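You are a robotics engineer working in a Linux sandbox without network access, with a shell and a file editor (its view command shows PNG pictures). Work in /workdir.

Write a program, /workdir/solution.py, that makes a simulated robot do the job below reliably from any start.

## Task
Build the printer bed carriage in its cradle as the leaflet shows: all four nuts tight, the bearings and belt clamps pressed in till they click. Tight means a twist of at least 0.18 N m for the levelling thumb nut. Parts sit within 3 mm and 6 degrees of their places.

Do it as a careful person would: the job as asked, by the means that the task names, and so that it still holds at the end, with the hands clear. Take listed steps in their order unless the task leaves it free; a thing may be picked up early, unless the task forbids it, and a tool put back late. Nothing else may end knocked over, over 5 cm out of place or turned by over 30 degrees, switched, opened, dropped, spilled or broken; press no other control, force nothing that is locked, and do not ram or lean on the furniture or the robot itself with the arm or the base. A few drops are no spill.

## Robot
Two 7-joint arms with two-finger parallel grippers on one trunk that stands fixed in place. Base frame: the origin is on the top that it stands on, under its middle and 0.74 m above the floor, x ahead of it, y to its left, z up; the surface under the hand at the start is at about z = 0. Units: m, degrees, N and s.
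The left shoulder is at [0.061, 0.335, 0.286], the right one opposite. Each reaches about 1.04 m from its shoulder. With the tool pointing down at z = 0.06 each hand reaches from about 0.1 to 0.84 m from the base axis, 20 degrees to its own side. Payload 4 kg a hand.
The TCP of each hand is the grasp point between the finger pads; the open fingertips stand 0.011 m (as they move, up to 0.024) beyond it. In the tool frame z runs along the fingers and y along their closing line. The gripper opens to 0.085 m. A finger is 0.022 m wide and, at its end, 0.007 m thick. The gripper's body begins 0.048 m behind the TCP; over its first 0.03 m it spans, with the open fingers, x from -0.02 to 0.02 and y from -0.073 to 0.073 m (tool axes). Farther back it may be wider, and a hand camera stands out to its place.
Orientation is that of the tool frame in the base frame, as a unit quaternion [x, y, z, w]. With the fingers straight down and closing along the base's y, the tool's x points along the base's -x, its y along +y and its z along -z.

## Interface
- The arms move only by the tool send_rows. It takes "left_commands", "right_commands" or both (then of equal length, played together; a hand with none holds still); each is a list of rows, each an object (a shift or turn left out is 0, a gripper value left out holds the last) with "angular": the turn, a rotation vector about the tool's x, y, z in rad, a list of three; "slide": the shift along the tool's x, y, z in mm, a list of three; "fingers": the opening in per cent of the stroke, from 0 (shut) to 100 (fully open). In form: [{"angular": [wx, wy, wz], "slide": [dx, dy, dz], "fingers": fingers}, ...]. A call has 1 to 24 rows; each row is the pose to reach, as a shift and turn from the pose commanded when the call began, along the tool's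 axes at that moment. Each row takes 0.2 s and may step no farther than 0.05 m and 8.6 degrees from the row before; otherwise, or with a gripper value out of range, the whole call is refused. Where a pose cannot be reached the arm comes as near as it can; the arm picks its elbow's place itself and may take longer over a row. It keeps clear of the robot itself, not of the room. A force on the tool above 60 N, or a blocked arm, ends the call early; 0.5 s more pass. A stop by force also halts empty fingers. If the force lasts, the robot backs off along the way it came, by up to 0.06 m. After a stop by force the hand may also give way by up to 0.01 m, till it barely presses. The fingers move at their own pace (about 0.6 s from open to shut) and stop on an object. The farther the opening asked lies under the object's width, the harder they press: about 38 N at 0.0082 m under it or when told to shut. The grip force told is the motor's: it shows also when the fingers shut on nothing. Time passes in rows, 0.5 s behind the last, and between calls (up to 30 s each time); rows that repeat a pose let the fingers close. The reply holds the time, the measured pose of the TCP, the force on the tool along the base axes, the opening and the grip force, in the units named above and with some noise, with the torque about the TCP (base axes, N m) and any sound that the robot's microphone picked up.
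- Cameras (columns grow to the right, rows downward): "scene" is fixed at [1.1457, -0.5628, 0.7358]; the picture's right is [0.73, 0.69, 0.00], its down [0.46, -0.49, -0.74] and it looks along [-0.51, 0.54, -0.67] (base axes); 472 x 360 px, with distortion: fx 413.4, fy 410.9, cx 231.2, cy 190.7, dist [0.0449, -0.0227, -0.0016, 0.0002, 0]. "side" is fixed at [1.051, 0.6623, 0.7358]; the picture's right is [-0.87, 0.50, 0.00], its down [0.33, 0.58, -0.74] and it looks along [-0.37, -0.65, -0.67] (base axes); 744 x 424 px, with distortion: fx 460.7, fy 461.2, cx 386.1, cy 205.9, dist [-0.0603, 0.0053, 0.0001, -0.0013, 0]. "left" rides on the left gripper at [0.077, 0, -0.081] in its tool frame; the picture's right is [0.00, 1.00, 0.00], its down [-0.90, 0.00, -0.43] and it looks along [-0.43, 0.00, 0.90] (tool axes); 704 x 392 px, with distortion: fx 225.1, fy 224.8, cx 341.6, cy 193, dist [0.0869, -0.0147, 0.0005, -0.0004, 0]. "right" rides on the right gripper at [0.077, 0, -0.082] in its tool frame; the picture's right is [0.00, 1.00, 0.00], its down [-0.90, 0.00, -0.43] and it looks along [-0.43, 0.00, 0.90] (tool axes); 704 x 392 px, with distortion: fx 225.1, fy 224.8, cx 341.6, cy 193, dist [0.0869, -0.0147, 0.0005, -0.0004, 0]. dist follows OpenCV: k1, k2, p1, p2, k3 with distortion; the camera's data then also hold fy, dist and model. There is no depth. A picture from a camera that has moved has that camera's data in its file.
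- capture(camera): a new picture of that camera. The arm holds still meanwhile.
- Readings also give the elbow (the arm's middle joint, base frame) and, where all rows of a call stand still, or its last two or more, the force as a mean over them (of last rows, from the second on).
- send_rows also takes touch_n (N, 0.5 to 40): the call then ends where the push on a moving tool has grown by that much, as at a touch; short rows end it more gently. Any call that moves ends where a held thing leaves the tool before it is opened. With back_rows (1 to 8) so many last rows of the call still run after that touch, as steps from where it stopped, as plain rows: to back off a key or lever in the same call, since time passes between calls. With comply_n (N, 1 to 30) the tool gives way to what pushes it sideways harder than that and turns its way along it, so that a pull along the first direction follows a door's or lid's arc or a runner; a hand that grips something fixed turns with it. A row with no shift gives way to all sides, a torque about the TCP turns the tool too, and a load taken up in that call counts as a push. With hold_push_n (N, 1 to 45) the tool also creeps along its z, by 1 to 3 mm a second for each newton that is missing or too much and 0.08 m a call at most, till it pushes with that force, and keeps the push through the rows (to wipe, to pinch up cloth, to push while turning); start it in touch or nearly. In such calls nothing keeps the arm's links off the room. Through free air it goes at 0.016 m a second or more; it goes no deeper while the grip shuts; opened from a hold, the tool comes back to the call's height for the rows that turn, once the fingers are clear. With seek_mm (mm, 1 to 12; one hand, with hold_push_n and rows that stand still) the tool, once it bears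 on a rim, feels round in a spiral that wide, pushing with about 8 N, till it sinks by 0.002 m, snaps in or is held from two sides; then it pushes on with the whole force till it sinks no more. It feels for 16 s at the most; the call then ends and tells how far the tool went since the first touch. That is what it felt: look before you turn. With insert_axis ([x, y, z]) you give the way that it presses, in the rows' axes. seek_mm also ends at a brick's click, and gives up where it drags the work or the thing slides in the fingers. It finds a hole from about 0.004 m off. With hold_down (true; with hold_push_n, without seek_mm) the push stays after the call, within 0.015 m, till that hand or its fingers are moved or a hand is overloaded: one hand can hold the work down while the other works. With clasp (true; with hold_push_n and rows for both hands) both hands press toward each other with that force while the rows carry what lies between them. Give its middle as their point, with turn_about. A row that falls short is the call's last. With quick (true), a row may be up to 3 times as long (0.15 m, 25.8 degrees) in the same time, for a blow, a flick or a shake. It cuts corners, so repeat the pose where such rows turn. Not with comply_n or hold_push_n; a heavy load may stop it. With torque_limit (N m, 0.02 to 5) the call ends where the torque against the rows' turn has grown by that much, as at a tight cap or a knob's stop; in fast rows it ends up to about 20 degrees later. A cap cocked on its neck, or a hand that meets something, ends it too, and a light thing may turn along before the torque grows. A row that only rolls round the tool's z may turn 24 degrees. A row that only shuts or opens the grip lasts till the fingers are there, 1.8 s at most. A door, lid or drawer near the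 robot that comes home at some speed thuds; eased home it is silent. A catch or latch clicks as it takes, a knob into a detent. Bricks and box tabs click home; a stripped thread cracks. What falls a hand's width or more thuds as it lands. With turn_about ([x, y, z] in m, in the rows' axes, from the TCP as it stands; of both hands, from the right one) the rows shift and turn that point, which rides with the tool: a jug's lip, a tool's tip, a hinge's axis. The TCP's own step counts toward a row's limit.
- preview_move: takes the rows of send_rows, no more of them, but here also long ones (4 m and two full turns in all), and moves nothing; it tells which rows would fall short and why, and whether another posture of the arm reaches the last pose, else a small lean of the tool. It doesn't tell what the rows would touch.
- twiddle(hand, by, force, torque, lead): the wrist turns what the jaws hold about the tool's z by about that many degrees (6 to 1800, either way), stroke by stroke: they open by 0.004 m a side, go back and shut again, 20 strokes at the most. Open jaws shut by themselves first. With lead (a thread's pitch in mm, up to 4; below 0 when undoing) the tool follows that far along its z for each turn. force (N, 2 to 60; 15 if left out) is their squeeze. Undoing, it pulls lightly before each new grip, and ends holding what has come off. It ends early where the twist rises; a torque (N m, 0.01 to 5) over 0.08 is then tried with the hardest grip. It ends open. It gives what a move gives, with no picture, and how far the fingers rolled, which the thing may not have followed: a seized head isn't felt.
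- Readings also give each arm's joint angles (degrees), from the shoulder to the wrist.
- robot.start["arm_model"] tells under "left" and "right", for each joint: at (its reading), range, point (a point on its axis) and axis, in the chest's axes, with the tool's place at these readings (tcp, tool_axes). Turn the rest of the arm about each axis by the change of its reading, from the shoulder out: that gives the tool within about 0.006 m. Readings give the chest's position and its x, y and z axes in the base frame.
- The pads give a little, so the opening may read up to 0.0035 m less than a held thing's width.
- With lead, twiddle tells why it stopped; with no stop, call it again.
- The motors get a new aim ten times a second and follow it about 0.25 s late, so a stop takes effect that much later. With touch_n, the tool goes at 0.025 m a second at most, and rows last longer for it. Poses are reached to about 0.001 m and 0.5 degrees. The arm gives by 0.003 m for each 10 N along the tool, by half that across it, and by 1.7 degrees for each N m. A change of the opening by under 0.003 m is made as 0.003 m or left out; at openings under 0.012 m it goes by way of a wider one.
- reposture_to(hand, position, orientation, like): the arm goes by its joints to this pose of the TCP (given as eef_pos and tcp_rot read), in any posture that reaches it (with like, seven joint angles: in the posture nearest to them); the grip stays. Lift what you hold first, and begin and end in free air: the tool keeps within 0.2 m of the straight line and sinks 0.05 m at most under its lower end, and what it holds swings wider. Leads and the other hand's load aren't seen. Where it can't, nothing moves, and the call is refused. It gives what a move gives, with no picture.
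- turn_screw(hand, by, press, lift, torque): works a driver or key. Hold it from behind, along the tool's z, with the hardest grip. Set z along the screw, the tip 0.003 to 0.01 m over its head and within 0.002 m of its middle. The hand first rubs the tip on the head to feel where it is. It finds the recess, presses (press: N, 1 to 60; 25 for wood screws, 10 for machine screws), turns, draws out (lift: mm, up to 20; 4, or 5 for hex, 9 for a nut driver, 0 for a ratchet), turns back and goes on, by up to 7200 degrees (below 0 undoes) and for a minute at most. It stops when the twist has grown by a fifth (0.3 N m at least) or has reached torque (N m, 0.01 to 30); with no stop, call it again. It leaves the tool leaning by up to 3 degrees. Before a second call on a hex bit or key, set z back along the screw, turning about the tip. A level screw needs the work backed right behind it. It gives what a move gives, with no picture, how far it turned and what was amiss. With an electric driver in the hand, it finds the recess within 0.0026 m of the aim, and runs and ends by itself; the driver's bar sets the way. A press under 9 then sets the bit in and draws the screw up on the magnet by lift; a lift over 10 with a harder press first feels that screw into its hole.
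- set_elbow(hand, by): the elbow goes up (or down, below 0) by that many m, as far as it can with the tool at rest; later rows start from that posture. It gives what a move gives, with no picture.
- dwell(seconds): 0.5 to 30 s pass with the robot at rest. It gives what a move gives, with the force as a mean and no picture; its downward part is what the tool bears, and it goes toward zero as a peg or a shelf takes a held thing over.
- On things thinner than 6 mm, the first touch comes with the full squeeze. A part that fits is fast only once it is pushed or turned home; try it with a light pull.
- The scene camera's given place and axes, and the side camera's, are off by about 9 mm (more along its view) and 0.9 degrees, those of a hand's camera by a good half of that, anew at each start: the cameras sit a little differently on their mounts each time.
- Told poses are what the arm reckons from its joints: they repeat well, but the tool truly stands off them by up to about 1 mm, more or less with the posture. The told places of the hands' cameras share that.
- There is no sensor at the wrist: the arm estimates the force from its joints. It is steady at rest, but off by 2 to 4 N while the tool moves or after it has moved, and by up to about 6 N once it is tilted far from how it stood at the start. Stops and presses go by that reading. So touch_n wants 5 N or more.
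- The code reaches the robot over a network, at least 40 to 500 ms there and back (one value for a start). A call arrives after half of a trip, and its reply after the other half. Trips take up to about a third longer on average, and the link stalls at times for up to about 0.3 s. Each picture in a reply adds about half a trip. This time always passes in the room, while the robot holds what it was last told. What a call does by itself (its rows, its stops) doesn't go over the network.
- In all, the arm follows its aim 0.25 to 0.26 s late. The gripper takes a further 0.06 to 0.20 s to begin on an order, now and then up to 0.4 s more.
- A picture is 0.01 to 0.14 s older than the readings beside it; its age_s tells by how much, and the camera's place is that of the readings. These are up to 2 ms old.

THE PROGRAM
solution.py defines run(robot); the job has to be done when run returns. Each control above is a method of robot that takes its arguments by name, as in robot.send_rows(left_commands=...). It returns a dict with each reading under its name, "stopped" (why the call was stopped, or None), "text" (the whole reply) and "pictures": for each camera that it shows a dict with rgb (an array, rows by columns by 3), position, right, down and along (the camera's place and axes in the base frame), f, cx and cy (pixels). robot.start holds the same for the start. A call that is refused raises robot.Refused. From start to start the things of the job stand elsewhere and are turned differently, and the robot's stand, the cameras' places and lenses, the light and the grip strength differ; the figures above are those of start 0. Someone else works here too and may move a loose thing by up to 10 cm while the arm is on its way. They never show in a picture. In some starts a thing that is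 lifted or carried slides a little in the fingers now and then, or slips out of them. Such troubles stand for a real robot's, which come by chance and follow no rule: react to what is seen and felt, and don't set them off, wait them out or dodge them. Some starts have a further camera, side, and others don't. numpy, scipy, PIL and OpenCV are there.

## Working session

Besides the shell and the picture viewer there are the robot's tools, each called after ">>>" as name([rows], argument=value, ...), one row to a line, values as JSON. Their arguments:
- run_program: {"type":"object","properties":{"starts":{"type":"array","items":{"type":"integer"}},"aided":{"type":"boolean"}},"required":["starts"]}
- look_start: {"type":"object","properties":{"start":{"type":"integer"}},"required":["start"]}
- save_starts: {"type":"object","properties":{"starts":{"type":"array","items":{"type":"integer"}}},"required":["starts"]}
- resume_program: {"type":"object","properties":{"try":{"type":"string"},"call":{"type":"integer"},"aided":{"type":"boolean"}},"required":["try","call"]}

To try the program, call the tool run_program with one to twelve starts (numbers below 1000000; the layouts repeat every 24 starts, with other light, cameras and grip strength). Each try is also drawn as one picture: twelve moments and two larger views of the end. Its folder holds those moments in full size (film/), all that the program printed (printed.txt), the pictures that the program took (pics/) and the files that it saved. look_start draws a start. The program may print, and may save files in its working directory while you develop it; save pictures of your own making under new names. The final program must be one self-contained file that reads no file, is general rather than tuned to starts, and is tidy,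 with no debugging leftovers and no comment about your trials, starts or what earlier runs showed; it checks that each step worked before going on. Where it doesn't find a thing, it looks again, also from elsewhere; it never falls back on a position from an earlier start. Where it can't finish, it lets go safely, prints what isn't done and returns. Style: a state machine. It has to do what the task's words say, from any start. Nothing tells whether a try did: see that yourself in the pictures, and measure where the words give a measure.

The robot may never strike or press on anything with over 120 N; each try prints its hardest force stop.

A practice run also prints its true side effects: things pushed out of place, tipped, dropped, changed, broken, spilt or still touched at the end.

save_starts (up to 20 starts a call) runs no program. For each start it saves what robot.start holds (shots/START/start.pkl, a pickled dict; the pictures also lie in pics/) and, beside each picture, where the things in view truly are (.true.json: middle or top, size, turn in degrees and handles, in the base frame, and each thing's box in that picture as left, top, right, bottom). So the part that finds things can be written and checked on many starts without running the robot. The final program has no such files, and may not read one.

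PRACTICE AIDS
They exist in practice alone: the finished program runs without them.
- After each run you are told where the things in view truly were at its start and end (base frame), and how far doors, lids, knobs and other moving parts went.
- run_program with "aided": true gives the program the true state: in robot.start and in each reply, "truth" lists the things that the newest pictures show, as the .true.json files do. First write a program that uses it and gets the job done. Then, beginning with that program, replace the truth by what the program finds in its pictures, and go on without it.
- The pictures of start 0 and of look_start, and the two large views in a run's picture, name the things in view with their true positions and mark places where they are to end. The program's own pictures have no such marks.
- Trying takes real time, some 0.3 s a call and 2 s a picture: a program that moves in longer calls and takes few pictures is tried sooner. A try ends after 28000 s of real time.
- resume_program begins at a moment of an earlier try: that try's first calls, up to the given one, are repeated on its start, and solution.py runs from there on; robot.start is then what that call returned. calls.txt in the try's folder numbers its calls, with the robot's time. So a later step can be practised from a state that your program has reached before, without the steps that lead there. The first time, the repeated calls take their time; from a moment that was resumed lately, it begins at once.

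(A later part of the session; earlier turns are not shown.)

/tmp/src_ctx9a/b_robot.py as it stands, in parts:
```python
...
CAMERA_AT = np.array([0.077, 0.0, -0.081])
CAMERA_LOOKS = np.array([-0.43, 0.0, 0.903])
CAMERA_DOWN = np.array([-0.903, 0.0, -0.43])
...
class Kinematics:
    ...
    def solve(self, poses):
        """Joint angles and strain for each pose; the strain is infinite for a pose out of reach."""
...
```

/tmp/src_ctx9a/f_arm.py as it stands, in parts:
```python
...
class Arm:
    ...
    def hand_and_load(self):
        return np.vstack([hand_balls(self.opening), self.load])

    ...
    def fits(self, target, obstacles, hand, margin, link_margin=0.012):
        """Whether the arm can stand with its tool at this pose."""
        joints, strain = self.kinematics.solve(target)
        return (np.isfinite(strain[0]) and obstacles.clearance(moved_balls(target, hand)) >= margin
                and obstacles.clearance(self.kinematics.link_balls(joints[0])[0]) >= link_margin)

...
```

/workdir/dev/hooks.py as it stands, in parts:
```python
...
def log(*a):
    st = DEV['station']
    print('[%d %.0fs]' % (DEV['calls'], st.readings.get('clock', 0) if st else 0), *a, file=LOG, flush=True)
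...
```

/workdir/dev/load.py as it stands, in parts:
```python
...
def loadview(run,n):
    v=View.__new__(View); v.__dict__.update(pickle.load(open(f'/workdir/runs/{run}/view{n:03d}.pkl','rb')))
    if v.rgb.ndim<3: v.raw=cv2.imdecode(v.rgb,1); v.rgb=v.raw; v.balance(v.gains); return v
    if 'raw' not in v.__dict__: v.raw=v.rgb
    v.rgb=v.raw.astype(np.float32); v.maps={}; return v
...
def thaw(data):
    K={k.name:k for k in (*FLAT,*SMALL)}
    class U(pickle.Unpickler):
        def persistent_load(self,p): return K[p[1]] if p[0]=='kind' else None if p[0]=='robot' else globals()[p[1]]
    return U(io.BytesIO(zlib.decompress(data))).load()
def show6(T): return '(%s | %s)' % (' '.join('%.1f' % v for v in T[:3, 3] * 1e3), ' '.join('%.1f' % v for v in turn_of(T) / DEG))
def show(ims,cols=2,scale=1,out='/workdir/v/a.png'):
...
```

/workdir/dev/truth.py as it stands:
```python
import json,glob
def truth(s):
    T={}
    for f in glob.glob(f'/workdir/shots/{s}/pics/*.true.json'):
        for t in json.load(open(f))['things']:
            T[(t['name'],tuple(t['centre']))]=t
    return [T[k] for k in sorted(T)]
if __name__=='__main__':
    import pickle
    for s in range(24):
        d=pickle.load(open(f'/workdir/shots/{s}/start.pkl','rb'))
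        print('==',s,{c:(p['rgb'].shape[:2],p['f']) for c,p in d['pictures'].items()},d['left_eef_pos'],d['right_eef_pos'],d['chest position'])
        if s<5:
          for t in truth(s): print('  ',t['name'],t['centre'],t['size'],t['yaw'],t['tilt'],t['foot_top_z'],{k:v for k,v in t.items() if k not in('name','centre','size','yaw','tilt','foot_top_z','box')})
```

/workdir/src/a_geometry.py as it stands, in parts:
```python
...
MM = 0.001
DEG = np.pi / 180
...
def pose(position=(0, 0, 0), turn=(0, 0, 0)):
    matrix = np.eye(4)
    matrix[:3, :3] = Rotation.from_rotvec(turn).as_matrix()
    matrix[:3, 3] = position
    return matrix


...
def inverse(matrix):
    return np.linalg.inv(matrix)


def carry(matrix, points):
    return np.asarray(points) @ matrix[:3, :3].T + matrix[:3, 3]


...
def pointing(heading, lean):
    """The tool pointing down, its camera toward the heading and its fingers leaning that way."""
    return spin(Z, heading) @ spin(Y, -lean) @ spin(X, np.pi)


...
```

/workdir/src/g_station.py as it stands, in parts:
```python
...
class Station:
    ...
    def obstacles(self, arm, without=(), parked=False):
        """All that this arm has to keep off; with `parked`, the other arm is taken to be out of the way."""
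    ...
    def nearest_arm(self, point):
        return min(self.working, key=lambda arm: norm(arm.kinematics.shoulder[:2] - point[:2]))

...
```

```bash
cd /workdir && cat src/i_handle.py
```

```text
# ---------------------------------------------------------------- handling parts

IN_THE_HAND = np.array([2, 0.5, 2, 1, 6, 1])
TOUCH = 6
WIDTH_PLAY = 0.003


class Hold:
    """A part in a hand; `seat` is its pose in the tool frame, and `seen` how it showed when it was taken."""

    def __init__(self, station, part, move):
        self.station, self.part, self.arm, self.grasp = station, part, move.arm, move.grasp
        self.seat = self.seen = inverse(move.grasp.tool)
        self.origin, self.landing = move.start @ self.seat, move.end @ self.seat
        self.opening = move.grasp.width + 2 * JAW_GAP
        part.pose = self.origin

    @property
    def gripping(self):
        return self.arm.reading("grasp_force") > 5 and self.arm.opening > 0.004

    @property
    def crosswise(self):
        """Whether a standing clamp is a quarter turn from how it was thought to be; its head is nearly square."""
        return (self.part.kind is CLAMP and tilt_of(self.origin) < 0.1
                and (self.arm.opening > 0.017) != (self.grasp.width > 0.017))

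    def tool_for(self, place):
        return place @ inverse(self.seat)

    def approach(self):
        """Looks at the part from close by and brings the open fingers down round it."""
        station, part, arm = self.station, self.part, self.arm
        station.make_way(arm)
        arm.set_fingers(self.opening)
        arm.travel(over(self.tool_for(part.pose)), station.obstacles(arm))
        expected = part.pose
        station.measure(part, [arm.capture()])
        if apart(part.pose, expected) > 0.008:
            raise Trouble(f"the {part.kind.name} has moved")
        self.origin, tool = part.pose, self.tool_for(part.pose)
        arm.settle(raised(tool, 0.012))
        if arm.follow([tool], stride=0.002, touch_n=TOUCH) and not arm.near(tool, 0.002):
            raise Trouble(f"the fingers met something beside the {part.kind.name}")

    def take(self):
        arm, kind = self.arm, self.part.kind
        self.approach()
        arm.set_fingers(0.0)
        if abs(arm.opening - self.grasp.width) > WIDTH_PLAY:
            arm.set_fingers(max(self.opening, arm.opening + 2 * JAW_GAP))
            raise Trouble(f"the fingers missed the {kind.name}")
        self.seat = self.seen = pose((inverse(arm.tool) @ self.tool_for(self.origin))[:3, 3] * (1, 0, 1)) @ self.seat
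        self.seen = self.sight(arm.capture()).pose
        if kind in FLAT:
            self.seat = self.seen
        arm.load = moved_balls(self.seat, balls_of(kind.bulk))
        arm.go(raised(arm.aim, 0.02), stride=0.006)
        self.feel()

    def feel(self):
        if not self.gripping:
            raise Trouble(f"the {self.part.kind.name} slipped out of the fingers")

    def sight(self, view):
        """How the part sits in the hand, going by a picture."""
        found = fit([view], self.part.kind.layers, view.tool @ self.seen, view.tool, IN_THE_HAND, (8, 4, 2, 2))
        return found._replace(pose=inverse(view.tool) @ found.pose)

    def bring_over(self, place, height):
        """Takes the part over a place; gives a picture from there, and follows the part if it has slid."""
        self.arm.travel(self.tool_for(raised(place, height)), self.station.obstacles(self.arm, [self.part]))
        view = self.arm.capture()
        self.feel()
        found = self.sight(view)
        if self.part.kind in FLAT and found.support > 0.5:
            self.seat = self.seen = found.pose
        self.part.pose = view.tool @ self.seat
        return view

    def height_over(self, place):
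        self.part.pose = self.arm.tool @ self.seat
        return self.part.pose[2, 3] - place[2, 3]

    def lower(self, place, start):
        """Lowers the part straight to a place till it bears; gives how far over that place it is then."""
        self.arm.settle(self.tool_for(raised(place, start)))
        self.feel()
        self.arm.follow([self.tool_for(raised(place, -0.002))], stride=0.0015, touch_n=TOUCH)
        return self.height_over(place)

    def insert(self, place, depth):
        """Lowers the part into its seat, feeling for the way in if it bears on the rim; gives the height left."""
        arm, self.station.clicked = self.arm, False
        if self.lower(place, depth + 0.004) > depth / 2:
            arm.send([arm.aim] * 3, seek_mm=3, hold_push_n=8, insert_axis=(-arm.aim[2, :3]).tolist())
        return self.height_over(place)

    def let_go(self):
        self.arm.set_fingers(max(self.opening, self.arm.opening + 2 * JAW_GAP))
        self.arm.load = np.zeros((0, 4))
        tool = self.arm.aim
        self.arm.go(raised(tool, 0.012), over(tool), stride=0.008, slack=2.5)

    def put_down(self, place):
        self.bring_over(place, 0.02)
        if self.lower(place, 0.01) > 0.008:
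            raise Trouble(f"something is in the way of the {self.part.kind.name}")
        self.let_go()
        self.part.pose = place


def plan_press(station, part):
    """An arm, and the pose at which its shut fingertips just touch the top of a part.

    A flat top takes the lowest edge of leaning fingers. A bearing takes their ends, which then lean across it.
    """
    top = pose(np.append(part.middle[:2], np.vstack(part.solids)[:, 2].max()))
    choices = []
    for arm, turn, lean in product(station.working, ANY_TURN, LEANS):
        on_edge = lean != 0 and part.kind is not BEARING
        tool = top @ turn @ pinch(0, lean, 0, (0, 0) if on_edge else (11, -11 * abs(np.sin(lean)))).tool
        if lean == 0 or on_edge or abs(tool[:3, 1] @ part.pose[:3, 0]) > 0.85:
            choices.append((arm, tool, 3 * lean ** 2 + 0.2 * apart(arm.tool, tool)
                            + max(arm.kinematics.solve([raised(tool, 0.02), raised(tool, -0.03)])[1])))
    for arm, tool, cost in sorted(choices, key=lambda choice: choice[2]):
        if np.isfinite(cost) and arm.fits(tool, station.obstacles(arm, [part], parked=True), hand_balls(0.0), 0.002):
            return arm, tool
    raise Trouble(f"no hand can press on the {part.kind.name}")


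def press_home(station, part):
    """Presses on a part, harder step by step, till it clicks. The arm gives far under such a push."""
    arm, tool = plan_press(station, part)
    station.make_way(arm)
    arm.set_fingers(0.0)
    arm.travel(raised(tool, 0.02), station.obstacles(arm))
    arm.go(raised(tool, 0.008), stride=0.01)
    for depth in np.arange(0.0, 0.045, 0.004):
        against_sliding = (arm.aim - tool)[:2, 3] - 0.5 * (arm.tool - tool)[:2, 3]
        stopped = arm.send([between(arm.aim, shift(*against_sliding, -depth) @ tool, share) for share in (0.5, 1)])
        if stopped or station.clicked or norm(arm.reading("force")) > 40 or apart(arm.tool, tool) > 0.007:
            break
    arm.send([between(arm.aim, raised(tool, 0.008), share) for share in np.linspace(0.2, 1, 5)])
    arm.go(raised(tool, 0.03), stride=0.01)


THREAD_LEAD = 0.0008
SEATED_TWIST = 0.13


def stroke(swing, place, span):
    """Swings the open hand back round a nut, grips it with all its force, turns it and lets go.

    Gives the twist that was left at the end: how much the torque dropped as the fingers opened.
    """
    arm, grasp = swing.arm, swing.grasp

    def arc(first, last, press):
        return [pose(place[:3, 3] - press * Z, Z * (swing.yaw - angle)) @ grasp.tool
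                for angle in np.linspace(first, last, int(abs(last - first) / (8.2 * DEG)) + 2)[1:]]

    back = arc(-yaw_of(spin(Z, -swing.yaw) @ arm.aim @ inverse(grasp.tool)), 0, 0)
    stopped = arm.send(back)
    if not stopped and not arm.near(back[-1], 0.002):
        arm.reckon()
        arm.go(back[-1])
    if stopped or arm.send([arm.aim, *arc(0, span, MM)], fingers=0.0):
        raise Trouble("the hand was stopped while it turned a nut")
    if abs(arm.opening - grasp.width) > WIDTH_PLAY:
        raise Trouble("the nut is not between the fingers")
    loaded = arm.reading("torque")[2]
    arm.set_fingers(grasp.width + 2 * JAW_GAP)
    return loaded - arm.reading("torque")[2]


def tighten(swing, place):
    """Turns a nut down its stud to a place and on till the pads slip, which takes more twist than the job asks.

    One reading of the twist is too noisy to tell a seated nut from a free one, and it varies with how the pads
    lie on the knurl, so the mean of several short strokes of different lengths is taken.
    """
    height = (swing.arm.aim @ inverse(swing.grasp.tool))[2, 3] - place[2, 3]
    for turns in (7, 2, 2):
        for _ in range(round(turns * 2 * np.pi / swing.span)):
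            stroke(swing, raised(place, height), swing.span)
            height = max(height - THREAD_LEAD * swing.span / (2 * np.pi), 0.0)
        if np.mean([stroke(swing, place, span * DEG) for span in range(12, 34, 3)]) > SEATED_TWIST:
            return
    raise Trouble("a nut does not get tight")
```

```bash
cd /workdir && cat src/j_job.py; cat dev/build.py dev/hooks.py dev/x_job.py
```

```text
# ---------------------------------------------------------------- the job

PATIENCE = 8


class Job:
    """The state machine. Each state is a method that does one step, checks it and returns the next state."""

    def __init__(self, robot):
        self.station = Station(robot)
        self.calibrated = False
        self.part = self.hold = self.swing = None
        self.troubles = 0

    def run(self, state):
        while state is not None:
            try:
                state = state()
            except (Trouble, ValueError, cv2.error) as trouble:
                state = self.after(trouble)

    def after(self, trouble):
        print(f"Trouble: {trouble}.")
        self.troubles += 1
        if self.troubles > PATIENCE:
            return self.finish
        return self.recover if self.calibrated else self.locate_again

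    # ------------------------------------------------------------ what is due

    def base_of(self, kind):
        return self.station.of_kind(ASSEMBLY[kind].base)[0]

    def free_seats(self, kind):
        frame = self.station.cradle if kind is BED else self.base_of(kind).pose
        taken = [part.pose for part in self.station.of_kind(kind) if part.fitted]
        return [frame @ seat for seat in ASSEMBLY[kind].seats
                if all(apart(frame @ seat, place) > 0.015 for place in taken)]

    @property
    def due(self):
        """The kind of part that the leaflet's first unfinished step is about."""
        for kind in ASSEMBLY:
            if sum(part.fast for part in self.station.of_kind(kind)) < kind.count:
                return kind
        return None

    @property
    def unfastened(self):
        return next((part for part in self.station.parts if part.fitted and not part.fast), None)

    def in_the_way(self, part):
        return part.kind in SMALL and not part.fitted and covers(self.station.cradle, [BOARD], part.middle, 0.005)

    def choose(self):
        if self.due is None:
            return self.finish
        if self.unfastened is not None:
            return self.tighten_nut if self.due is NUT else self.press_in
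        if not self.station.loose(self.due):
            return self.look_again
        seat = self.free_seats(self.due)[0]
        parts = ([part for part in self.station.parts if self.in_the_way(part)]
                 or sorted(self.station.loose(self.due), key=lambda part: apart(part.pose, seat)))
        self.part = parts[self.troubles % len(parts)]
        return self.inspect_part if self.part.kind in SMALL else self.fit_part

    # ------------------------------------------------------------ looking round

    def locate(self):
        station = self.station
        pictures = dict(station.robot.start["pictures"])
        views = [arm.view_of(pictures.pop(arm.hand)) for arm in station.arms]
        station.set_cradle(find_cradle(views + [View(picture) for picture in pictures.values()]))
        return self.calibrate

    def locate_again(self):
        """Looks for the cradle with each hand in turn, from high up."""
        station = self.station
        station.cradle = None
        for arm in station.arms:
            station.unfold(arm)
        station.set_cradle(find_cradle([view for arm in station.arms for view in station.view_round(arm)]))
        return self.calibrate

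    def calibrate(self):
        """Readies the arms that reach the cradle, and finds the parts."""
        station = self.station
        station.working = [arm for arm in station.arms
                           if norm(arm.kinematics.shoulder[:2] - station.cradle[:2, 3]) < 0.88]
        for arm in station.arms:
            station.unfold(arm)
        views = [view for arm in station.working for view in station.calibrate(arm)]
        station.leaflet = find_leaflet(views, station.bench)
        station.take_stock(views)
        self.calibrated, self.troubles = True, 0
        return self.choose

    def survey(self):
        station = self.station
        views = [view for arm in station.working for view in station.view_bench(arm, [*OVERVIEW, (0, 0, 0)], 0.33)]
        station.take_stock(views)
        return self.choose

    def look_again(self):
        """Goes over the bench from lower down till the part that is due shows."""
        station = self.station
        station.take_stock([view for arm in station.working for view in station.view_bench(arm, CLOSE_VIEWS, 0.24)])
        if not station.loose(self.due):
            raise Trouble(f"no {self.due.name} is in sight")
        return self.choose

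    def inspect_part(self):
        self.station.inspect(self.part)
        if self.in_the_way(self.part) or not self.part.level:
            return self.set_aside
        if self.part.kind is not self.due:
            return self.choose
        return self.fit_nut if self.due is NUT else self.fit_part

    # ------------------------------------------------------------ assembling

    def take(self, goals, final=None):
        """Takes the chosen part, and sets it down and takes it anew till it is held right for a goal."""
        station, part = self.station, self.part
        for _ in range(7):
            move = plan_move(station, part, goals, final)
            self.hold = Hold(station, part, move)
            self.hold.take()
            if move.goal is None:
                self.hold.put_down(self.hold.landing)
            elif self.hold.crosswise:
                self.hold.put_down(self.hold.origin)
                part.pose = part.pose @ spin(Z, 90 * DEG)
            else:
                return self.hold
        raise Trouble(f"the {part.kind.name} does not come to lie right")

    def set_aside(self):
        """Lays a part that is on the cradle, or that leans on something, on the bare bench."""
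        part = self.part
        hold = self.take(stages(self.station, part))
        hold.put_down(hold.landing)
        self.hold = None
        self.station.confirm(part, hold.arm.capture())
        return self.choose

    def fit_part(self):
        """Lays the bed, a spring, the plate, a bearing or a belt clamp into its seat."""
        station, kind = self.station, self.due
        depth = ASSEMBLY[kind].depth
        hold = self.take(self.free_seats(kind))
        view = hold.bring_over(hold.landing, depth + 0.01)
        if kind is BED:
            place = hold.arm.cradle @ inverse(station.cradle) @ hold.landing
        else:
            base = self.base_of(kind)
            seat = inverse(base.pose) @ hold.landing
            station.measure(base, [view])
            place = base.pose @ seat
        if hold.insert(place, depth) > depth / 2:
            raise Trouble(f"the {kind.name} does not go in")
        hold.let_go()
        part, self.hold = hold.part, None
        part.pose = place
        if kind not in (BEARING, CLAMP):
            station.confirm(part, hold.arm.capture())
            if apart(part.pose, place) > 0.004:
                raise Trouble(f"the {kind.name} lies beside its place")
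            part.fast, self.troubles = True, 0
        part.fitted = True
        return self.choose

    def press_in(self):
        part = self.unfastened
        if not self.station.clicked:
            press_home(self.station, part)
        part.fast = self.station.clicked
        if not part.fast:
            part.fitted = self.troubles < 2
            raise Trouble(f"the {part.kind.name} does not click in")
        self.troubles = 0
        return self.choose

    def fit_nut(self):
        """Sets a nut on a stud, aiming by pictures of the bed from both ends of the hand's swing."""
        station, bed = self.station, self.base_of(NUT)
        goal = self.free_seats(NUT)[0]
        seat, swing = inverse(bed.pose) @ goal, plan_swing(station, raised(goal, -NUT_ENTRY))
        hold = self.take([goal], swing)
        station.measure(bed, [hold.bring_over(pose(goal[:3, 3], Z * yaw), 0.018)
                              for yaw in (swing.yaw - swing.span, swing.yaw)])
        place = pose((bed.pose @ seat)[:3, 3], Z * swing.yaw)
        if not -0.0015 < hold.insert(place, ASSEMBLY[NUT].depth) < 0.008:
            raise Trouble("the thumb nut does not go on its stud")
        hold.part.pose = shift(*(hold.part.pose + place)[:2, 3] / 2, place[2, 3] - NUT_ENTRY)
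        hold.part.fitted, self.swing = True, swing
        hold.arm.load = np.zeros((0, 4))
        return self.tighten_nut

    def tighten_nut(self):
        station, nut = self.station, self.unfastened
        if self.hold is None:
            nut.fitted = False
            station.measure(nut, station.view_closely(nut.middle))
            nut.fitted = True
            tool = pose(nut.pose[:3, 3], Z * self.swing.yaw) @ self.swing.grasp.tool
            self.hold = Hold(station, nut, Move(self.swing.arm, self.swing.grasp, tool, tool, 0, 0.0))
            self.hold.approach()
        tighten(self.swing, nut.pose)
        nut.fast, self.troubles = True, 0
        self.hold.let_go()
        self.hold = None
        return self.choose

    # ------------------------------------------------------------ when things go wrong

    def free_hands(self):
        """Sets down what is held and draws the hand back."""
        hold, self.hold = self.hold, None
        if hold is None:
            return
        self.station.failed_holds[hold.arm, id(hold.grasp)] += 0.4
        try:
            if hold.gripping and not hold.part.fitted:
                hold.arm.go(raised(hold.arm.aim, 0.035), stride=0.006)
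                hold.put_down(hold.origin)
                return
        except Trouble as trouble:
            print(f"Trouble: {trouble}.")
        hold.let_go()

    def recover(self):
        self.free_hands()
        return self.survey

    def finish(self):
        self.troubles = PATIENCE
        try:
            self.free_hands()
            for arm in self.station.working:
                self.station.park(arm)
        except Trouble as trouble:
            print(f"Trouble: {trouble}.")
        for kind in ASSEMBLY:
            done = sum(part.fast for part in self.station.of_kind(kind))
            if done < kind.count:
                print(f"Not done: {kind.name}, {done} of {kind.count} fitted.")
        if self.due is None:
            print("The bed carriage is built.")


def run(robot):
    job = Job(robot)
    job.run(job.locate)
import sys,glob,base64,pickle
files=[a for a in sys.argv[1:] if a.endswith('.py')]; states=[a for a in sys.argv[1:] if a.endswith('.pkl')]
parts=[open(f).read().rstrip('\n')+'\n' for f in sorted(glob.glob('/workdir/src/*.py'))]+[open('/workdir/dev/'+f).read() for f in files]
for s in states:
    d=open(s,'rb').read(); parts.append('RESUME = %r\n'%base64.b64encode(d).decode()); print('resume at call',pickle.loads(d)[0])
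src='\n\n'.join(parts)
compile(src,'solution.py','exec')
open('/workdir/solution.py','w').write(src); print(len(src.splitlines()),'lines')
# ---- development hooks
import pickle, time, traceback, base64, zlib, io
np.set_printoptions(precision=2, suppress=True, linewidth=200)
DEV = {'calls': 0, 'views': 0, 'station': None}
LOG = open('log.txt', 'w')
KINDS = {k.name: k for k in (*FLAT, *SMALL)}
def log(*a):
    st = DEV['station']
    print('[%d %.0fs]' % (DEV['calls'], st.readings.get('clock', 0) if st else 0), *a, file=LOG, flush=True)
def say(*a):
    log(*a); print(*a)
def show6(T):
    return '(%s | %s)' % (' '.join('%.1f' % v for v in T[:3, 3] * 1e3), ' '.join('%.1f' % v for v in turn_of(T) / DEG))
def truth_of(st, name, near):
    ts = [t for t in st.readings.get('truth', []) if name in t['name']]
    if not ts: return None
    t = min(ts, key=lambda t: norm(np.array(t['centre'])[:2] - near[:2]))
    return t['centre'], t['yaw'], t['tilt']
_capture = Arm.capture
def _dev_capture(self):
    robot = self.station.robot
    self.rest()
    reply = robot.capture(camera=self.hand); DEV['calls'] += 1
    if 'truth' in reply: self.station.readings['truth'] = reply['truth']
    view = self.view_of(reply['pictures'][self.hand])
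    DEV['views'] += 1
    view.number = DEV['views']; view.truth = reply.get('truth')
    ok, png = cv2.imencode('.png', reply['pictures'][self.hand]['rgb'])
    pickle.dump({**view.__dict__, 'rgb': png, 'maps': {}, 'hand': self.hand, 'opening': self.opening, 'joints': self.joints, 'gains': self.gains,
                 'truth': reply.get('truth'), 'state': freeze(self.station)}, open(f'view{view.number:03d}.pkl', 'wb'))
    log('view', view.number, self.hand)
    return view
Arm.capture = _dev_capture
_call = Station.call
def _dev_call(self, name, **a):
    DEV['station'] = self
    DEV['calls'] += 1
    r = _call(self, name, **a)
    hand = a.get('hand') or ('left' if 'left_commands' in a else 'right' if 'right_commands' in a else None)
    arm = [x for x in self.arms if x.hand == hand]
    extra = {k: v for k, v in a.items() if k not in ('left_commands', 'right_commands', 'position', 'orientation', 'like', 'hand')}
    known = {k for k in r if k.startswith(('left_', 'right_', 'chest'))} | {'text', 'pictures', 'truth', 'clock', 'stopped'} | {k for k in r if 'allow a turn' in k}
    if name == 'dwell' and a['seconds'] == 0.5: return r
    log(name, hand, len(a.get(f'{hand}_commands', ())) or '', extra or '', *([np.round(arm[0].tool[:3, 3] * 1e3, 1), 'F', arm[0].reading('force'), 'T', arm[0].reading('torque'), 'w%.1f' % (arm[0].opening * 1e3), 'g%.0f' % arm[0].reading('grasp_force')] if arm else []),
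        (r['stopped'] or '')[:110], {k: r[k] for k in r if k not in known} or '')
    return r
Station.call = _dev_call
_measure = Station.measure
def _dev_measure(self, part, views, *a, **k):
    before = part.pose
    try: r = _measure(self, part, views, *a, **k)
    except Trouble as e:
        log('measure failed', e); raise
    log('measure', part.kind.name, 'sup %.2f n %d' % (r.support, r.count), 'moved', show6(inverse(pose(before[:3, 3])) @ part.pose @ inverse(before) @ pose(before[:3, 3])), 'mid', part.middle * 1e3, 'yaw %.1f' % (yaw_of(part.pose) / DEG), 'truth', truth_of(self, part.kind.name, part.middle))
    return r
Station.measure = _dev_measure
class _P(pickle.Pickler):
    def persistent_id(self, o):
        if isinstance(o, Kind): return ('kind', o.name)
        if DEV['station'] is not None and o is DEV['station'].robot: return ('robot', '')
        if isinstance(o, type) and globals().get(o.__name__) is o and o.__module__ == Station.__module__: return ('class', o.__name__)
        return None
def freeze(obj):
    st = DEV['station']
    if st is None: return None
    keep = st.readings; st.readings = {k: v for k, v in keep.items() if k not in ('pictures', 'text')}
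    f = io.BytesIO()
    try: _P(f).dump(obj)
    finally: st.readings = keep
    return zlib.compress(f.getvalue())
def thaw(data, robot):
    class U(pickle.Unpickler):
        def persistent_load(self, p): return KINDS[p[1]] if p[0] == 'kind' else robot if p[0] == 'robot' else globals()[p[1]]
    return U(io.BytesIO(zlib.decompress(data))).load()
def checkpoint(name, obj):
    pickle.dump((DEV['calls'], freeze(obj)), open(f'state_{name}.pkl', 'wb')); log('CHECKPOINT', name, DEV['calls'])
def resumed(robot):
    if 'RESUME' not in globals(): return None
    DEV['calls'], data = pickle.loads(base64.b64decode(RESUME))
    obj = thaw(data, robot)
    st = obj[0] if isinstance(obj, tuple) else getattr(obj, 'station', obj)
    for a in st.arms:
        if not hasattr(a, 'aim'): a.aim = a.tool
    DEV['station'] = st
    return obj
_sight = Hold.sight
def _dev_sight(self, view):
    f = _sight(self, view)
    mid = carry(view.tool @ self.seat, middle_of(self.part.kind.bulk))
    t = truth_of(self.station, self.part.kind.name, mid)
    log('sight', self.part.kind.name, 'sup %.2f n %d' % (f.support, f.count), 'slip', show6(f.pose @ inverse(self.seen)), 'true-seat', t and ((np.array(t[0]) - mid) * 1e3, t[2]))
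    return f
Hold.sight = _dev_sight
_plan = plan_move
def plan_move(station, part, *a, **k):
    t = time.time(); m = _plan(station, part, *a, **k)
    f = lambda T: round(np.degrees(np.arctan2(T[2, 0], -T[2, 2])))
    log('PLAN', part.kind.name, m.arm.hand, 'w%.0f' % (m.grasp.width * 1e3), 'lean', f(m.start), f(m.end), 'from', m.start[:3, 3] * 1e3, 'to', m.end[:3, 3] * 1e3, 'goal', m.goal, 'cost %.1f' % m.cost, '%.1fs' % (time.time() - t))
    return m
_insert = Hold.insert
def _dev_insert(self, place, depth):
    r = _insert(self, place, depth); log('INSERT', self.part.kind.name, '%.1f' % (r * 1e3), 'off', (self.part.pose - place)[:2, 3] * 1e3); return r
Hold.insert = _dev_insert
_inspect = Station.inspect; _best_fit = best_fit; SCORES = []
def best_fit(kind, views, guesses, spread, screens):
    f = _best_fit(kind, views, guesses, spread, screens); SCORES.append('%s%.2f' % ('L' if spread is LEANING else '', f.score)); return f
def _dev_inspect(self, part):
    SCORES.clear()
    try: _inspect(self, part)
    finally: log('INSPECT', part.kind.name, ' '.join(SCORES), 'tilt %.0f' % (tilt_of(part.pose) / DEG), 'level', part.level, 'mid', part.middle * 1e3, 'truth', truth_of(self, part.kind.name, part.middle))
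Station.inspect = _dev_inspect
_tighten = tighten; _stroke = stroke; REC = []
def stroke(swing, place, span):
    t = _stroke(swing, place, span); REC.append((span, t)); return t
def tighten(swing, axis):
    REC.clear()
    try: _tighten(swing, axis)
    finally:
        short = [t for s, t in REC if s < 0.5]
        log('TIGHTEN', swing.arm.hand, 'span %.0f' % (swing.span / DEG), 'turns %.1f' % (sum(s for s, t in REC if s > 0.5) / 2 / np.pi), 'twist', ' '.join('%.0f%s' % (100 * t, 's' if s < 0.5 else '') for s, t in REC), 'mean %.0f' % (100 * np.mean(short[-8:] or [0])), '|')
def dev_run(job, state):
    n = 0
    while state is not None:
        name = DEV['state'] = state.__name__; DEV['job'] = job
        if job.calibrated and job.due is globals().get('STOP_AT', 0): say('stop here'); return
        if name != 'choose': log('STATE', name, getattr(job.due, 'name', None))
        if name == 'choose' and job.station.cradle is not None:
            checkpoint('c%04d' % DEV['calls'], job)
        try: state = state()
        except Trouble as e:
            log('TROUBLE', e); state = quiet(job.after, e)
            n += 1
            if n > globals().get('MAX_TROUBLES', 6): say('too many'); return
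_stock = Station.take_stock
def _dev_stock(self, views):
    _stock(self, views); log('STOCK', ' '.join('%s(%d,%d,%d/%d)' % (p.kind.name.split()[-1][:3], *np.round(p.middle * 1e3), tilt_of(p.pose) / DEG) for p in self.parts if not p.fitted))
    seen = {}
    for v in views:
        for t in getattr(v, 'truth', None) or []: seen[(t['name'].split()[-1][:3], *np.round(np.array(t['centre']) * 1e3).astype(int).tolist(), t['tilt'])] = 1
    log('TRUE ', ' '.join('%s(%d,%d,%d/%d)' % k for k in sorted(seen)))
Station.take_stock = _dev_stock
def run(robot):
    try:
        job = resumed(robot)
        if job is None:
            job = Job(robot); DEV['station'] = job.station; state = job.locate
        else:
            if not isinstance(job, Job):
                st = job[0] if isinstance(job, tuple) else job
                st.clicked = False; st.failed_holds = Counter()
                for p in st.parts: p.fast = p.fitted
                job = Job.__new__(Job); job.__dict__.update(station=st, hold=None, swing=None, views=[], troubles=0)
            state = job.choose
        if 'prepare' in globals(): state = prepare(job) or state
        dev_run(job, state)
        import resource; log('END', 'rss', resource.getrusage(0).ru_maxrss // 1024, 'cpu %.0f' % time.process_time())
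    except Exception:
        log(traceback.format_exc()); print(traceback.format_exc()[-150:])

def quiet(f, *a):
    import contextlib
    with contextlib.redirect_stdout(io.StringIO()): return f(*a)
```

```bash
cd /workdir && cat dev/reg.sh; for s in 126 132; do echo == $s; grep -n "no camera" -B12 runs/029_start$s/log.txt | cut -c1-420 | grep -v "send_rows\|view \|CHECKPOINT" | head -30; done
```

```text
#!/bin/bash
cd /workdir/dev; (python3 t_reg.py "$1" 0 > /tmp/r0 2>&1 & python3 t_reg.py "$1" 1 > /tmp/r1 2>&1; wait); sort /tmp/r0 /tmp/r1 | awk 'NF>5 {print; next} {n++; if ($5>m) m=$5} END {print n, "clean, worst", m}' | cut -c1-220
== 126
932-[903 1930s] RESULT thumb nut [] attempts 1 ok
937-[908 1949s] reposture_to right   [432.3 -72.1  69.3] F [ 2.  -1.3 -3.3] T [ 0.3   0.52 -0.11] w25.9 g0  
939-[910 1950s] INSPECT linear bearing  tilt 0 level True mid [403.78 -43.58   7.5 ] truth ([0.405, -0.029, 0.008], 87.0, 108)
940:[910 1950s] TROUBLE outer no camera can be brought close
== 132
946-[933 2074s] RESULT thumb nut [] attempts 1 ok
951-[938 2094s] reposture_to right   [444.2 -50.6  70.1] F [-0.6 -0.5  1.2] T [-0.01 -0.03 -0.21] w20.4 g0  
953-[940 2095s] INSPECT linear bearing  tilt 0 level True mid [415.81 -21.94   7.5 ] truth None
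954:[940 2095s] TROUBLE outer no camera can be brought close
```

```bash
cd /workdir && timeout 560 dev/reg.sh '02[037]_' 2>&1 | tail -30
```

```text
020_start6:132 n 13 max 2.2 off9 nut [771 171   7]/0
020_start6:215 n 13 max 1.5 off8 nut [771 171   7]/0
020_start6:248 n 13 max 1.4 off8 nut [771 171   7]/0
020_start6:287 n 13 max 2.1 off9 nut [771 171   7]/0
020_start6:55 n 13 max 1.9 off9 nut [771 171   7]/0
020_start6:95 n 13 max 1.5 off8 nut [771 171   7]/0
020_start7:178 n 9 max 2.0 off8 nut [ 186 -375    7]/0; off8 nut [ 151 -104    7]/0
020_start7:295 n 6 max 1.8 off8 nut [ 186 -375    7]/0; off8 nut [ 151 -104    7]/0
020_start7:36 n 13 max 2.1 off8 nut [ 151 -104    7]/0
020_start7:474 n 6 max 2.0 off8 nut [ 151 -104    7]/0
020_start7:493 n 6 max 1.4 off8 nut [ 151 -104    7]/0
020_start7:512 n 6 max 2.5 off8 nut [ 151 -104    7]/0
020_start7:531 n 6 max 2.1 off8 nut [ 151 -104    7]/0
023_start14:215 n 10 max 1.5 MISS clamp [413 294   8]/90
023_start15:1020 n 2 max 2.8 MISS clamp [436 265   8]/90
023_start15:1072 n 2 max 0.9 MISS clamp [436 265   8]/90
023_start18:91 n 13 max 2.3 off8 nut [613 517   7]/0
023_start9:1046 n 2 max 0.9 MISS bed [744 100  34]/3; MISS plate [745 100  49]/3; MISS spring [695   7  24]/3; MISS spring [796 194  35]/3; MISS spring [819  25  30]/3; MISS spring [671 175  29]/3; MISS nut [794 193  56]
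023_start9:1085 n 2 max 1.3 MISS bed [744  98  34]/3; MISS plate [744  97  48]/3; MISS spring [696   4  24]/3; MISS spring [794 191  35]/3; MISS spring [820  23  30]/3; MISS spring [669 172  29]/3; MISS nut [792 191  56]
023_start9:1121 n 2 max 0.9 MISS bed [745  96  34]/3; MISS plate [745  95  48]/3; MISS spring [697   2  24]/3; MISS spring [794 190  35]/3; MISS spring [821  22  30]/3; MISS spring [669 169  29]/3; MISS nut [792 189  56]
023_start9:1236 n 2 max 0.9 MISS bed [745  96  34]/3; MISS plate [745  95  48]/3; MISS spring [697   2  24]/3; MISS spring [794 190  35]/3; MISS spring [821  22  30]/3; MISS spring [669 169  29]/3; MISS nut [792 189  56]
023_start9:1294 n 2 max 1.0 MISS bed [745  96  34]/3; MISS plate [745  95  48]/3; MISS spring [697   2  24]/3; MISS spring [794 190  35]/3; MISS spring [821  22  30]/3; MISS spring [669 169  29]/3; MISS nut [792 189  56]
023_start9:931 n 2 max 1.4 MISS bed [744 100  34]/3; MISS plate [745 100  49]/3; MISS spring [695   7  24]/3; MISS spring [796 194  35]/3; MISS spring [819  25  30]/3; MISS spring [671 175  29]/3; MISS nut [794 193  56]/
027_start65:58 n 13 max 2.2 off10 nut [454  25   7]/0
027_start66:56 n 13 max 1.4 off8 nut [613 517   7]/0
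027_start66:92 n 13 max 1.2 off8 nut [613 517   7]/0
027_start68:57 n 13 max 2.4 off10 nut [486 110   7]/0
027_start79:38 n 13 max 2.3 off8 nut [ 151 -104    7]/0
027_start81:94 n 13 max 3.5 off8 nut [582 226   7]/0
71 clean, worst 6.0
```

```bash
cd /workdir && cat dev/load.py; sed -n 928,945p runs/029_start126/log.txt | cut -c1-260; ls runs/029_start126 | grep state | tail -3; cat dev/x_land.py
```

```text
import glob,pickle,sys,time
exec(''.join(open(f).read()+'\n' for f in sorted(glob.glob('/workdir/src/*.py'))))
from truth import truth
np.set_printoptions(precision=3,suppress=True,linewidth=200)
def loadview(run,n):
    v=View.__new__(View); v.__dict__.update(pickle.load(open(f'/workdir/runs/{run}/view{n:03d}.pkl','rb')))
    if v.rgb.ndim<3: v.raw=cv2.imdecode(v.rgb,1); v.rgb=v.raw; v.balance(v.gains); return v
    if 'raw' not in v.__dict__: v.raw=v.rgb
    v.rgb=v.raw.astype(np.float32); v.maps={}; return v
import zlib,io
def thaw(data):
    K={k.name:k for k in (*FLAT,*SMALL)}
    class U(pickle.Unpickler):
        def persistent_load(self,p): return K[p[1]] if p[0]=='kind' else None if p[0]=='robot' else globals()[p[1]]
    return U(io.BytesIO(zlib.decompress(data))).load()
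def show6(T): return '(%s | %s)' % (' '.join('%.1f' % v for v in T[:3, 3] * 1e3), ' '.join('%.1f' % v for v in turn_of(T) / DEG))
def show(ims,cols=2,scale=1,out='/workdir/v/a.png'):
    ims=[np.asarray(i) for i in ims]
    ims=[(np.clip(i,0,1)*255).astype(np.uint8) if i.dtype!=np.uint8 else i for i in ims]
    ims=[np.dstack([i]*3) if i.ndim==2 else i for i in ims]
    ims=[cv2.resize(i,None,fx=scale,fy=scale,interpolation=cv2.INTER_AREA if scale<1 else cv2.INTER_CUBIC) for i in ims]
    H=max(i.shape[0] for i in ims);W=max(i.shape[1] for i in ims)
    im=np.zeros((H*((len(ims)+cols-1)//cols),W*cols,3),np.uint8)
    for k,i in enumerate(ims): im[k//cols*H:k//cols*H+i.shape[0],k%cols*W:k%cols*W+i.shape[1]]=i
    cv2.imwrite(out,im[:,:,::-1])
SURVEYS={int(r.split('start')[1]):r.split('/')[-1] for r in sorted(glob.glob('/workdir/runs/00[78]_*'))}
def survey(s):
    info=pickle.load(open(f'/workdir/runs/{SURVEYS[s]}/info.pkl','rb'))
    for h,i in info.items():
        for k in('calib','survey'):
            i[k]=[loadview(SURVEYS[s],n) for n in i[k]]
            for v in i[k]: v.correct(i['correction'])
    return info

def oldview(run,name,hand):
    d=pickle.load(open(f'/workdir/runs/{run}/{name}.pkl','rb'))
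    info=pickle.load(open('/workdir/runs/007_start0/info2.pkl','rb'))
    v=View(d['pic'],info[hand][0],np.array([1.08,1,.94])); v.raw=d['pic']['rgb']
    v.tool=pose(d['pos'],Rotation.from_matrix(d['rot']).as_rotvec()); v.screens=placed(v.tool,finger_solids(0.085)); return v
def draw(v,layers,place,screens=(),zoom=3,half=None,at=None):
    im=cv2.resize(v.raw,None,fx=zoom,fy=zoom,interpolation=cv2.INTER_CUBIC); allp=[]
    for L,c in zip(layers,[(0,255,255),(255,0,255),(255,255,0)]):
        pts,_=outline(v,placed(place,L.solids),[*placed(place,L.screens),*v.screens,*screens])
        if not len(pts): continue
        px=v.project(pts); allp.append(px)
        for p in (px+0.5)*zoom-0.5: cv2.circle(im,(int(round(p[0]*16)),int(round(p[1]*16))),12,c,-1,cv2.LINE_AA,4)
    if half:
        c=v.project(place[:3,3]) if at is None else at
        if allp and at is None: a=np.vstack(allp); c=(a.min(0)+a.max(0))/2
        h=np.broadcast_to(half,2)
        x,y=np.clip(c,h,v.size-h).astype(int); im=im[(y-h[1])*zoom:(y+h[1])*zoom,(x-h[0])*zoom:(x+h[0])*zoom]
    return im
def survey2(s):
    """survey views with the joint calibration and colour gains"""
    import os
    info=survey(s); f=f'/workdir/runs/{SURVEYS[s]}/info2.pkl'
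    if not os.path.exists(f): pickle.dump({h:calibrate(i['calib']+i['survey'],i['cradle']) for h,i in info.items()},open(f,'wb'))
    for h,(c,C) in pickle.load(open(f,'rb')).items():
        i=info[h]; i['correction'],i['cradle']=c,C
        for v in i['calib']+i['survey']: v.correct(c)
        i['gains']=colour_gains(i['calib'],C)
        for v in i['calib']+i['survey']: v.balance(i['gains'])
    return info
import re,os
def stock_views(run):
    """for each STOCK in a run's log: (views, station as it was before that stock-taking, call)"""
    L=open(f'/workdir/runs/{run}/log.txt').read().split('\n'); cur=[]; first=True
    for i,l in enumerate(L):
        if ' STATE ' in l: cur=[]
        m=re.search(r'\] view (\d+) ',l)
        if m: cur.append(int(m.group(1)))
        if ' STOCK ' in l:
            vs=[loadview(run,n) for n in cur]
            if first and int(l[1:].split()[0])<150 and os.path.exists(f'/workdir/runs/{run}/state_c%04d.pkl'%int(l[1:].split()[0])):
                st=thaw(pickle.load(open(f'/workdir/runs/{run}/state_c%04d.pkl'%int(l[1:].split()[0]),'rb'))[1]).station
                keep=[]
                for a in st.arms:
                    mine=[v for v in vs if v.hand==a.hand][-(9 if len(st.working)==1 else 7):]
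                    for v in mine: v.mount(a.mount); v.rgb=v.raw; v.balance(a.gains)
                    keep+=mine[5:]+mine[1:5:2]
                vs=keep
            else: st=thaw(vs[-1].state)
            first=False
            yield vs,st,int(l[1:].split()[0])
[898 1926s] send_rows left 9  [635.   19.8 196.9] F [0.6 0.5 0.1] T [-0.07  0.24 -0.04] w59.5 g0  
[900 1928s] view 156 left
[901 1929s] send_rows left 3  [635.   20.2 196.6] F [ 0.7  0.  -0.6] T [-0.07  0.16 -0.02] w59.5 g0  
[903 1930s] view 157 left
[903 1930s] RESULT thumb nut [] attempts 1 ok
[904 1936s] send_rows left 24  [501.3 488.2 297. ] F [ 0.6 -0.6 -0.1] T [ 0.34  0.02 -0.2 ] w59.5 g0  
[905 1938s] send_rows left 9  [386.8 559.5 328.1] F [ 1.3 -1.4 -0.4] T [ 0.28  0.05 -0.11] w59.5 g0  
[906 1944s] send_rows right 24  [ 475.9 -152.5  131.3] F [ 3.3 -2.3 -2.5] T [ 0.36  0.59 -0.1 ] w25.9 g0  
[907 1946s] send_rows right 6  [432.2 -71.8  69.2] F [ 1.8 -1.3 -1.3] T [ 0.16  0.38 -0.13] w25.9 g0  
[908 1949s] reposture_to right   [432.3 -72.1  69.3] F [ 2.  -1.3 -3.3] T [ 0.3   0.52 -0.11] w25.9 g0  
[910 1950s] view 158 right
[910 1950s] INSPECT linear bearing  tilt 0 level True mid [403.78 -43.58   7.5 ] truth ([0.405, -0.029, 0.008], 87.0, 108)
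[910 1950s] TROUBLE outer no camera can be brought close
[911 1956s] send_rows right 24  [ 448.2 -485.4  287.7] F [ 3.6 -1.3 -2.5] T [ 0.09  0.49 -0.1 ] w25.9 g0  
[912 1958s] send_rows right 6  [ 387.4 -559.5  330. ] F [ 1.8 -0.3 -1.6] T [0.02 0.49 0.03] w25.9 g0  
[913 1961s] reposture_to right   [ 387.6 -559.5  330.1] F [ 2.7 -1.2 -3.4] T [ 0.15  0.5  -0.04] w25.9 g0  
[914 1966s] send_rows left 21  [662.3 319.2 226.9] F [0.1 0.3 0.3] T [-0.29  0.14  0.21] w59.5 g0  
[916 1967s] view 159 left
state_c0427.pkl
state_c0738.pkl
state_c1045.pkl
import os
RNG = np.random.default_rng(zlib.crc32(os.getcwd().encode()) + int(time.time() * 1000) % 100000)
IGNORE = []
_search = Station.search
def _ign_search(self, kind, views):
    return [p for p in _search(self, kind, views) if all(n != kind.name or norm((p.middle - q)[:2]) > 0.022 for n, q in IGNORE)]
Station.search = _ign_search
def true_on_board(st):
    st.look_down(st.cradle[:3, 3], 0.3, st.nearest_arm(st.cradle[:3, 3]), yaw_of(st.bench))
    return [t for t in st.readings['truth'] if any(k.name in t['name'] for k in (NUT, BEARING, CLAMP)) and covers(st.cradle, [BOARD], np.array(t['centre']), 0.005)
            and all(norm((np.array(t['centre']) - q)[:2]) > 0.015 for n, q in IGNORE)]
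def upended(job):
    st = job.station
    for part, sign in zip(st.of_kind(CLAMP), (-1, 1)):
        st.inspect(part); job.part = part
        hold = job.take([g for g in stages(st, part) if g[2, 2] * sign > 0.9]); hold.put_down(hold.landing); job.hold = None
    job.survey()
    for part in st.of_kind(CLAMP): st.inspect(part)
def one_drop(job, kind):
    st = job.station
    parts = [p for p in st.loose(kind) if not job.in_the_way(p)]
    if not parts: return
    job.part = part = parts[RNG.integers(len(parts))]
    st.inspect(part)
    seats = job.free_seats(kind); seat = seats[RNG.integers(len(seats))]
    hold = job.take([seat]); arm = hold.arm
    path = arm.route(hold.tool_for(raised(hold.landing, 0.018)), st.obstacles(arm, [part]))
    ks = [k for k in range(1, len(path)) if covers(st.cradle, [BOARD], (path[k] @ hold.seat)[:3, 3], -0.015)]
    k = ks[RNG.integers(len(ks))]
    arm.follow(path[:k]); arm.follow(path[k:k + 2], fingers=hold.opening + 0.012)
    log('INJECTED DROP', kind.name, arm.tool[:3, 3] * 1e3, 'in cradle frame', carry(inverse(st.cradle), arm.tool[:3, 3]) * 1e3)
    job.free_hands()
    first = None
    for attempt in range(3):
        try:
            log('STATE survey'); job.survey()
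            truth = true_on_board(st)
            first = first or [(t['name'].split()[-1], np.round(carry(inverse(st.cradle), t['centre']) * 1e3).astype(int).tolist(), t['tilt']) for t in truth]
            ways = [p for p in st.parts if job.in_the_way(p)]
            if not ways and truth:
                log('STATE look_again'); st.take_stock([v for a in st.working for v in st.view_bench(a, CLOSE_VIEWS[2:8], 0.24)])
                ways = [p for p in st.parts if job.in_the_way(p)]
            if not ways: break
            job.part = ways[0]
            log('STATE inspect_part'); checkpoint('c%04d' % DEV['calls'], job); st.inspect(job.part)
            log('STATE set_aside'); job.set_aside()
            break
        except Trouble as e:
            log('TROUBLE', e); quiet(job.free_hands)
    left = true_on_board(st)
    log('RESULT', kind.name, first, 'attempts', attempt + 1, 'LOST' if left else 'ok')
    for t in left: IGNORE.append((kind.name, np.array(t['centre'])))
    st.parts = [p for p in st.parts if not job.in_the_way(p)]
def run(robot):
    global STOP_AT
    try:
        job = Job(robot); DEV['station'] = job.station
        STOP_AT = BED; quiet(dev_run, job, job.locate)
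        try: upended(job)
        except Trouble as e: log('TROUBLE', e); quiet(job.free_hands); job.survey()
        STOP_AT = NUT; quiet(dev_run, job, job.choose)
        for kind in [CLAMP, BEARING, NUT, CLAMP, BEARING, NUT, BEARING, CLAMP]:
            if job.station.readings['clock'] > 2300: break
            try: one_drop(job, kind)
            except Trouble as e: log('TROUBLE outer', e); quiet(job.free_hands); job.survey()
        log('END')
    except Exception:
        log(traceback.format_exc()); print(traceback.format_exc()[-150:])
```

```bash
cd /workdir/dev && cat > /tmp/t1.py <<'E'
from load import *
import sys
for run,n,pt in (('029_start126',158,(403.78,-43.58,7.5)),('029_start132',None,(415.81,-21.94,7.5))):
    if n is None:
        L=open(f'/workdir/runs/{run}/log.txt').read()
        i=L.index('no camera'); n=int(re.findall(r'view (\d+)',L[:i])[-1])
    v=loadview(run,n); st=thaw(v.state); point=np.array(pt)*MM
    print(run,'leaflet',show6(st.leaflet),'local',carry(inverse(st.leaflet),point)*1e3, 'cradle',show6(st.cradle))
    arm=st.nearest_arm(point); outward=point[:2]-arm.kinematics.shoulder[:2]
    for swing in (-60,60):
      for dist in (0.16,0.2):
        heading=np.arctan2(outward[1],outward[0])+swing*DEG
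        sight = CAMERA_LOOKS - 0.1 * CAMERA_DOWN
        choices = [(pose(point) @ pointing(turn, lean) @ pose(-dist * sight - CAMERA_AT),3 * (lean - 22 * DEG) ** 2 + 1 - np.cos(turn - heading),turn,lean) for turn in np.arange(0, 360, 15) * DEG for lean in np.arange(-30, 61, 7.5) * DEG]
        poses,costs,turns,leans=zip(*choices); costs=costs+arm.kinematics.solve(poses)[1]
        room,hand=st.obstacles(arm),arm.hand_and_load()
        order=np.argsort(costs)[:np.isfinite(costs).sum()]
        ok=[k for k,i in enumerate(order) if arm.fits(poses[i],room,hand,0.02)]
        print(swing,dist,len(order),'first ok',ok[:3],[(round(turns[order[k]]/DEG),round(leans[order[k]]/DEG),round(costs[order[k]],1)) for k in ok[:2]])
    show([v.raw],1)
E
PYTHONPATH=. python3 /tmp/t1.py
```

```text
Traceback (most recent call last):
  File "/tmp/t1.py", line 1, in <module>
    from load import *
  File "/workdir/dev/load.py", line 2, in <module>
    exec(''.join(open(f).read()+'\n' for f in sorted(glob.glob('/workdir/src/*.py'))))
    ~~~~^^^^^^^^^^^^^^^^^^^^^^^^^^^^^^^^^^^^^^^^^^^^^^^^^^^^^^^^^^^^^^^^^^^^^^^^^^^^^^
  File "<string>", line 13, in <module>
ModuleNotFoundError: No module named 'cv2'
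```

```bash
cd /workdir/dev && PYTHONPATH=.:$PYTHONPATH python3 /tmp/t1.py
```

```text
029_start126 leaflet (391.5 3.7 0.0 | 0.0 0.0 -1.9) local [ 13.822 -46.826   7.5  ] cradle (689.5 20.3 0.0 | 0.0 0.0 90.1)
-60 0.16 223 first ok [111, 113, 118] [(135, 15, np.float64(2.1)), (135, 7, np.float64(2.1))]
-60 0.2 230 first ok [15, 16, 19] [(345, 0, np.float64(0.4)), (330, 0, np.float64(0.5))]
60 0.16 223 first ok [10, 11, 16] [(135, 15, np.float64(0.4)), (135, 7, np.float64(0.4))]
60 0.2 230 first ok [0, 2, 3] [(105, 15, np.float64(0.0)), (90, 15, np.float64(0.1))]
029_start132 leaflet (404.6 72.9 0.0 | 0.0 0.0 0.2) local [ 10.846 -94.906   7.5  ] cradle (688.6 119.9 0.0 | 0.0 0.0 90.2)
-60 0.16 227 first ok [112, 114, 118] [(135, 15, np.float64(2.1)), (135, 7, np.float64(2.1))]
-60 0.2 233 first ok [15, 21, 26] [(345, 0, np.float64(0.4)), (0, 0, np.float64(0.5))]
60 0.16 227 first ok [10, 11, 14] [(135, 15, np.float64(0.4)), (135, 7, np.float64(0.4))]
60 0.2 233 first ok [1, 2, 4] [(105, 15, np.float64(0.0)), (105, 22, np.float64(0.0))]
```

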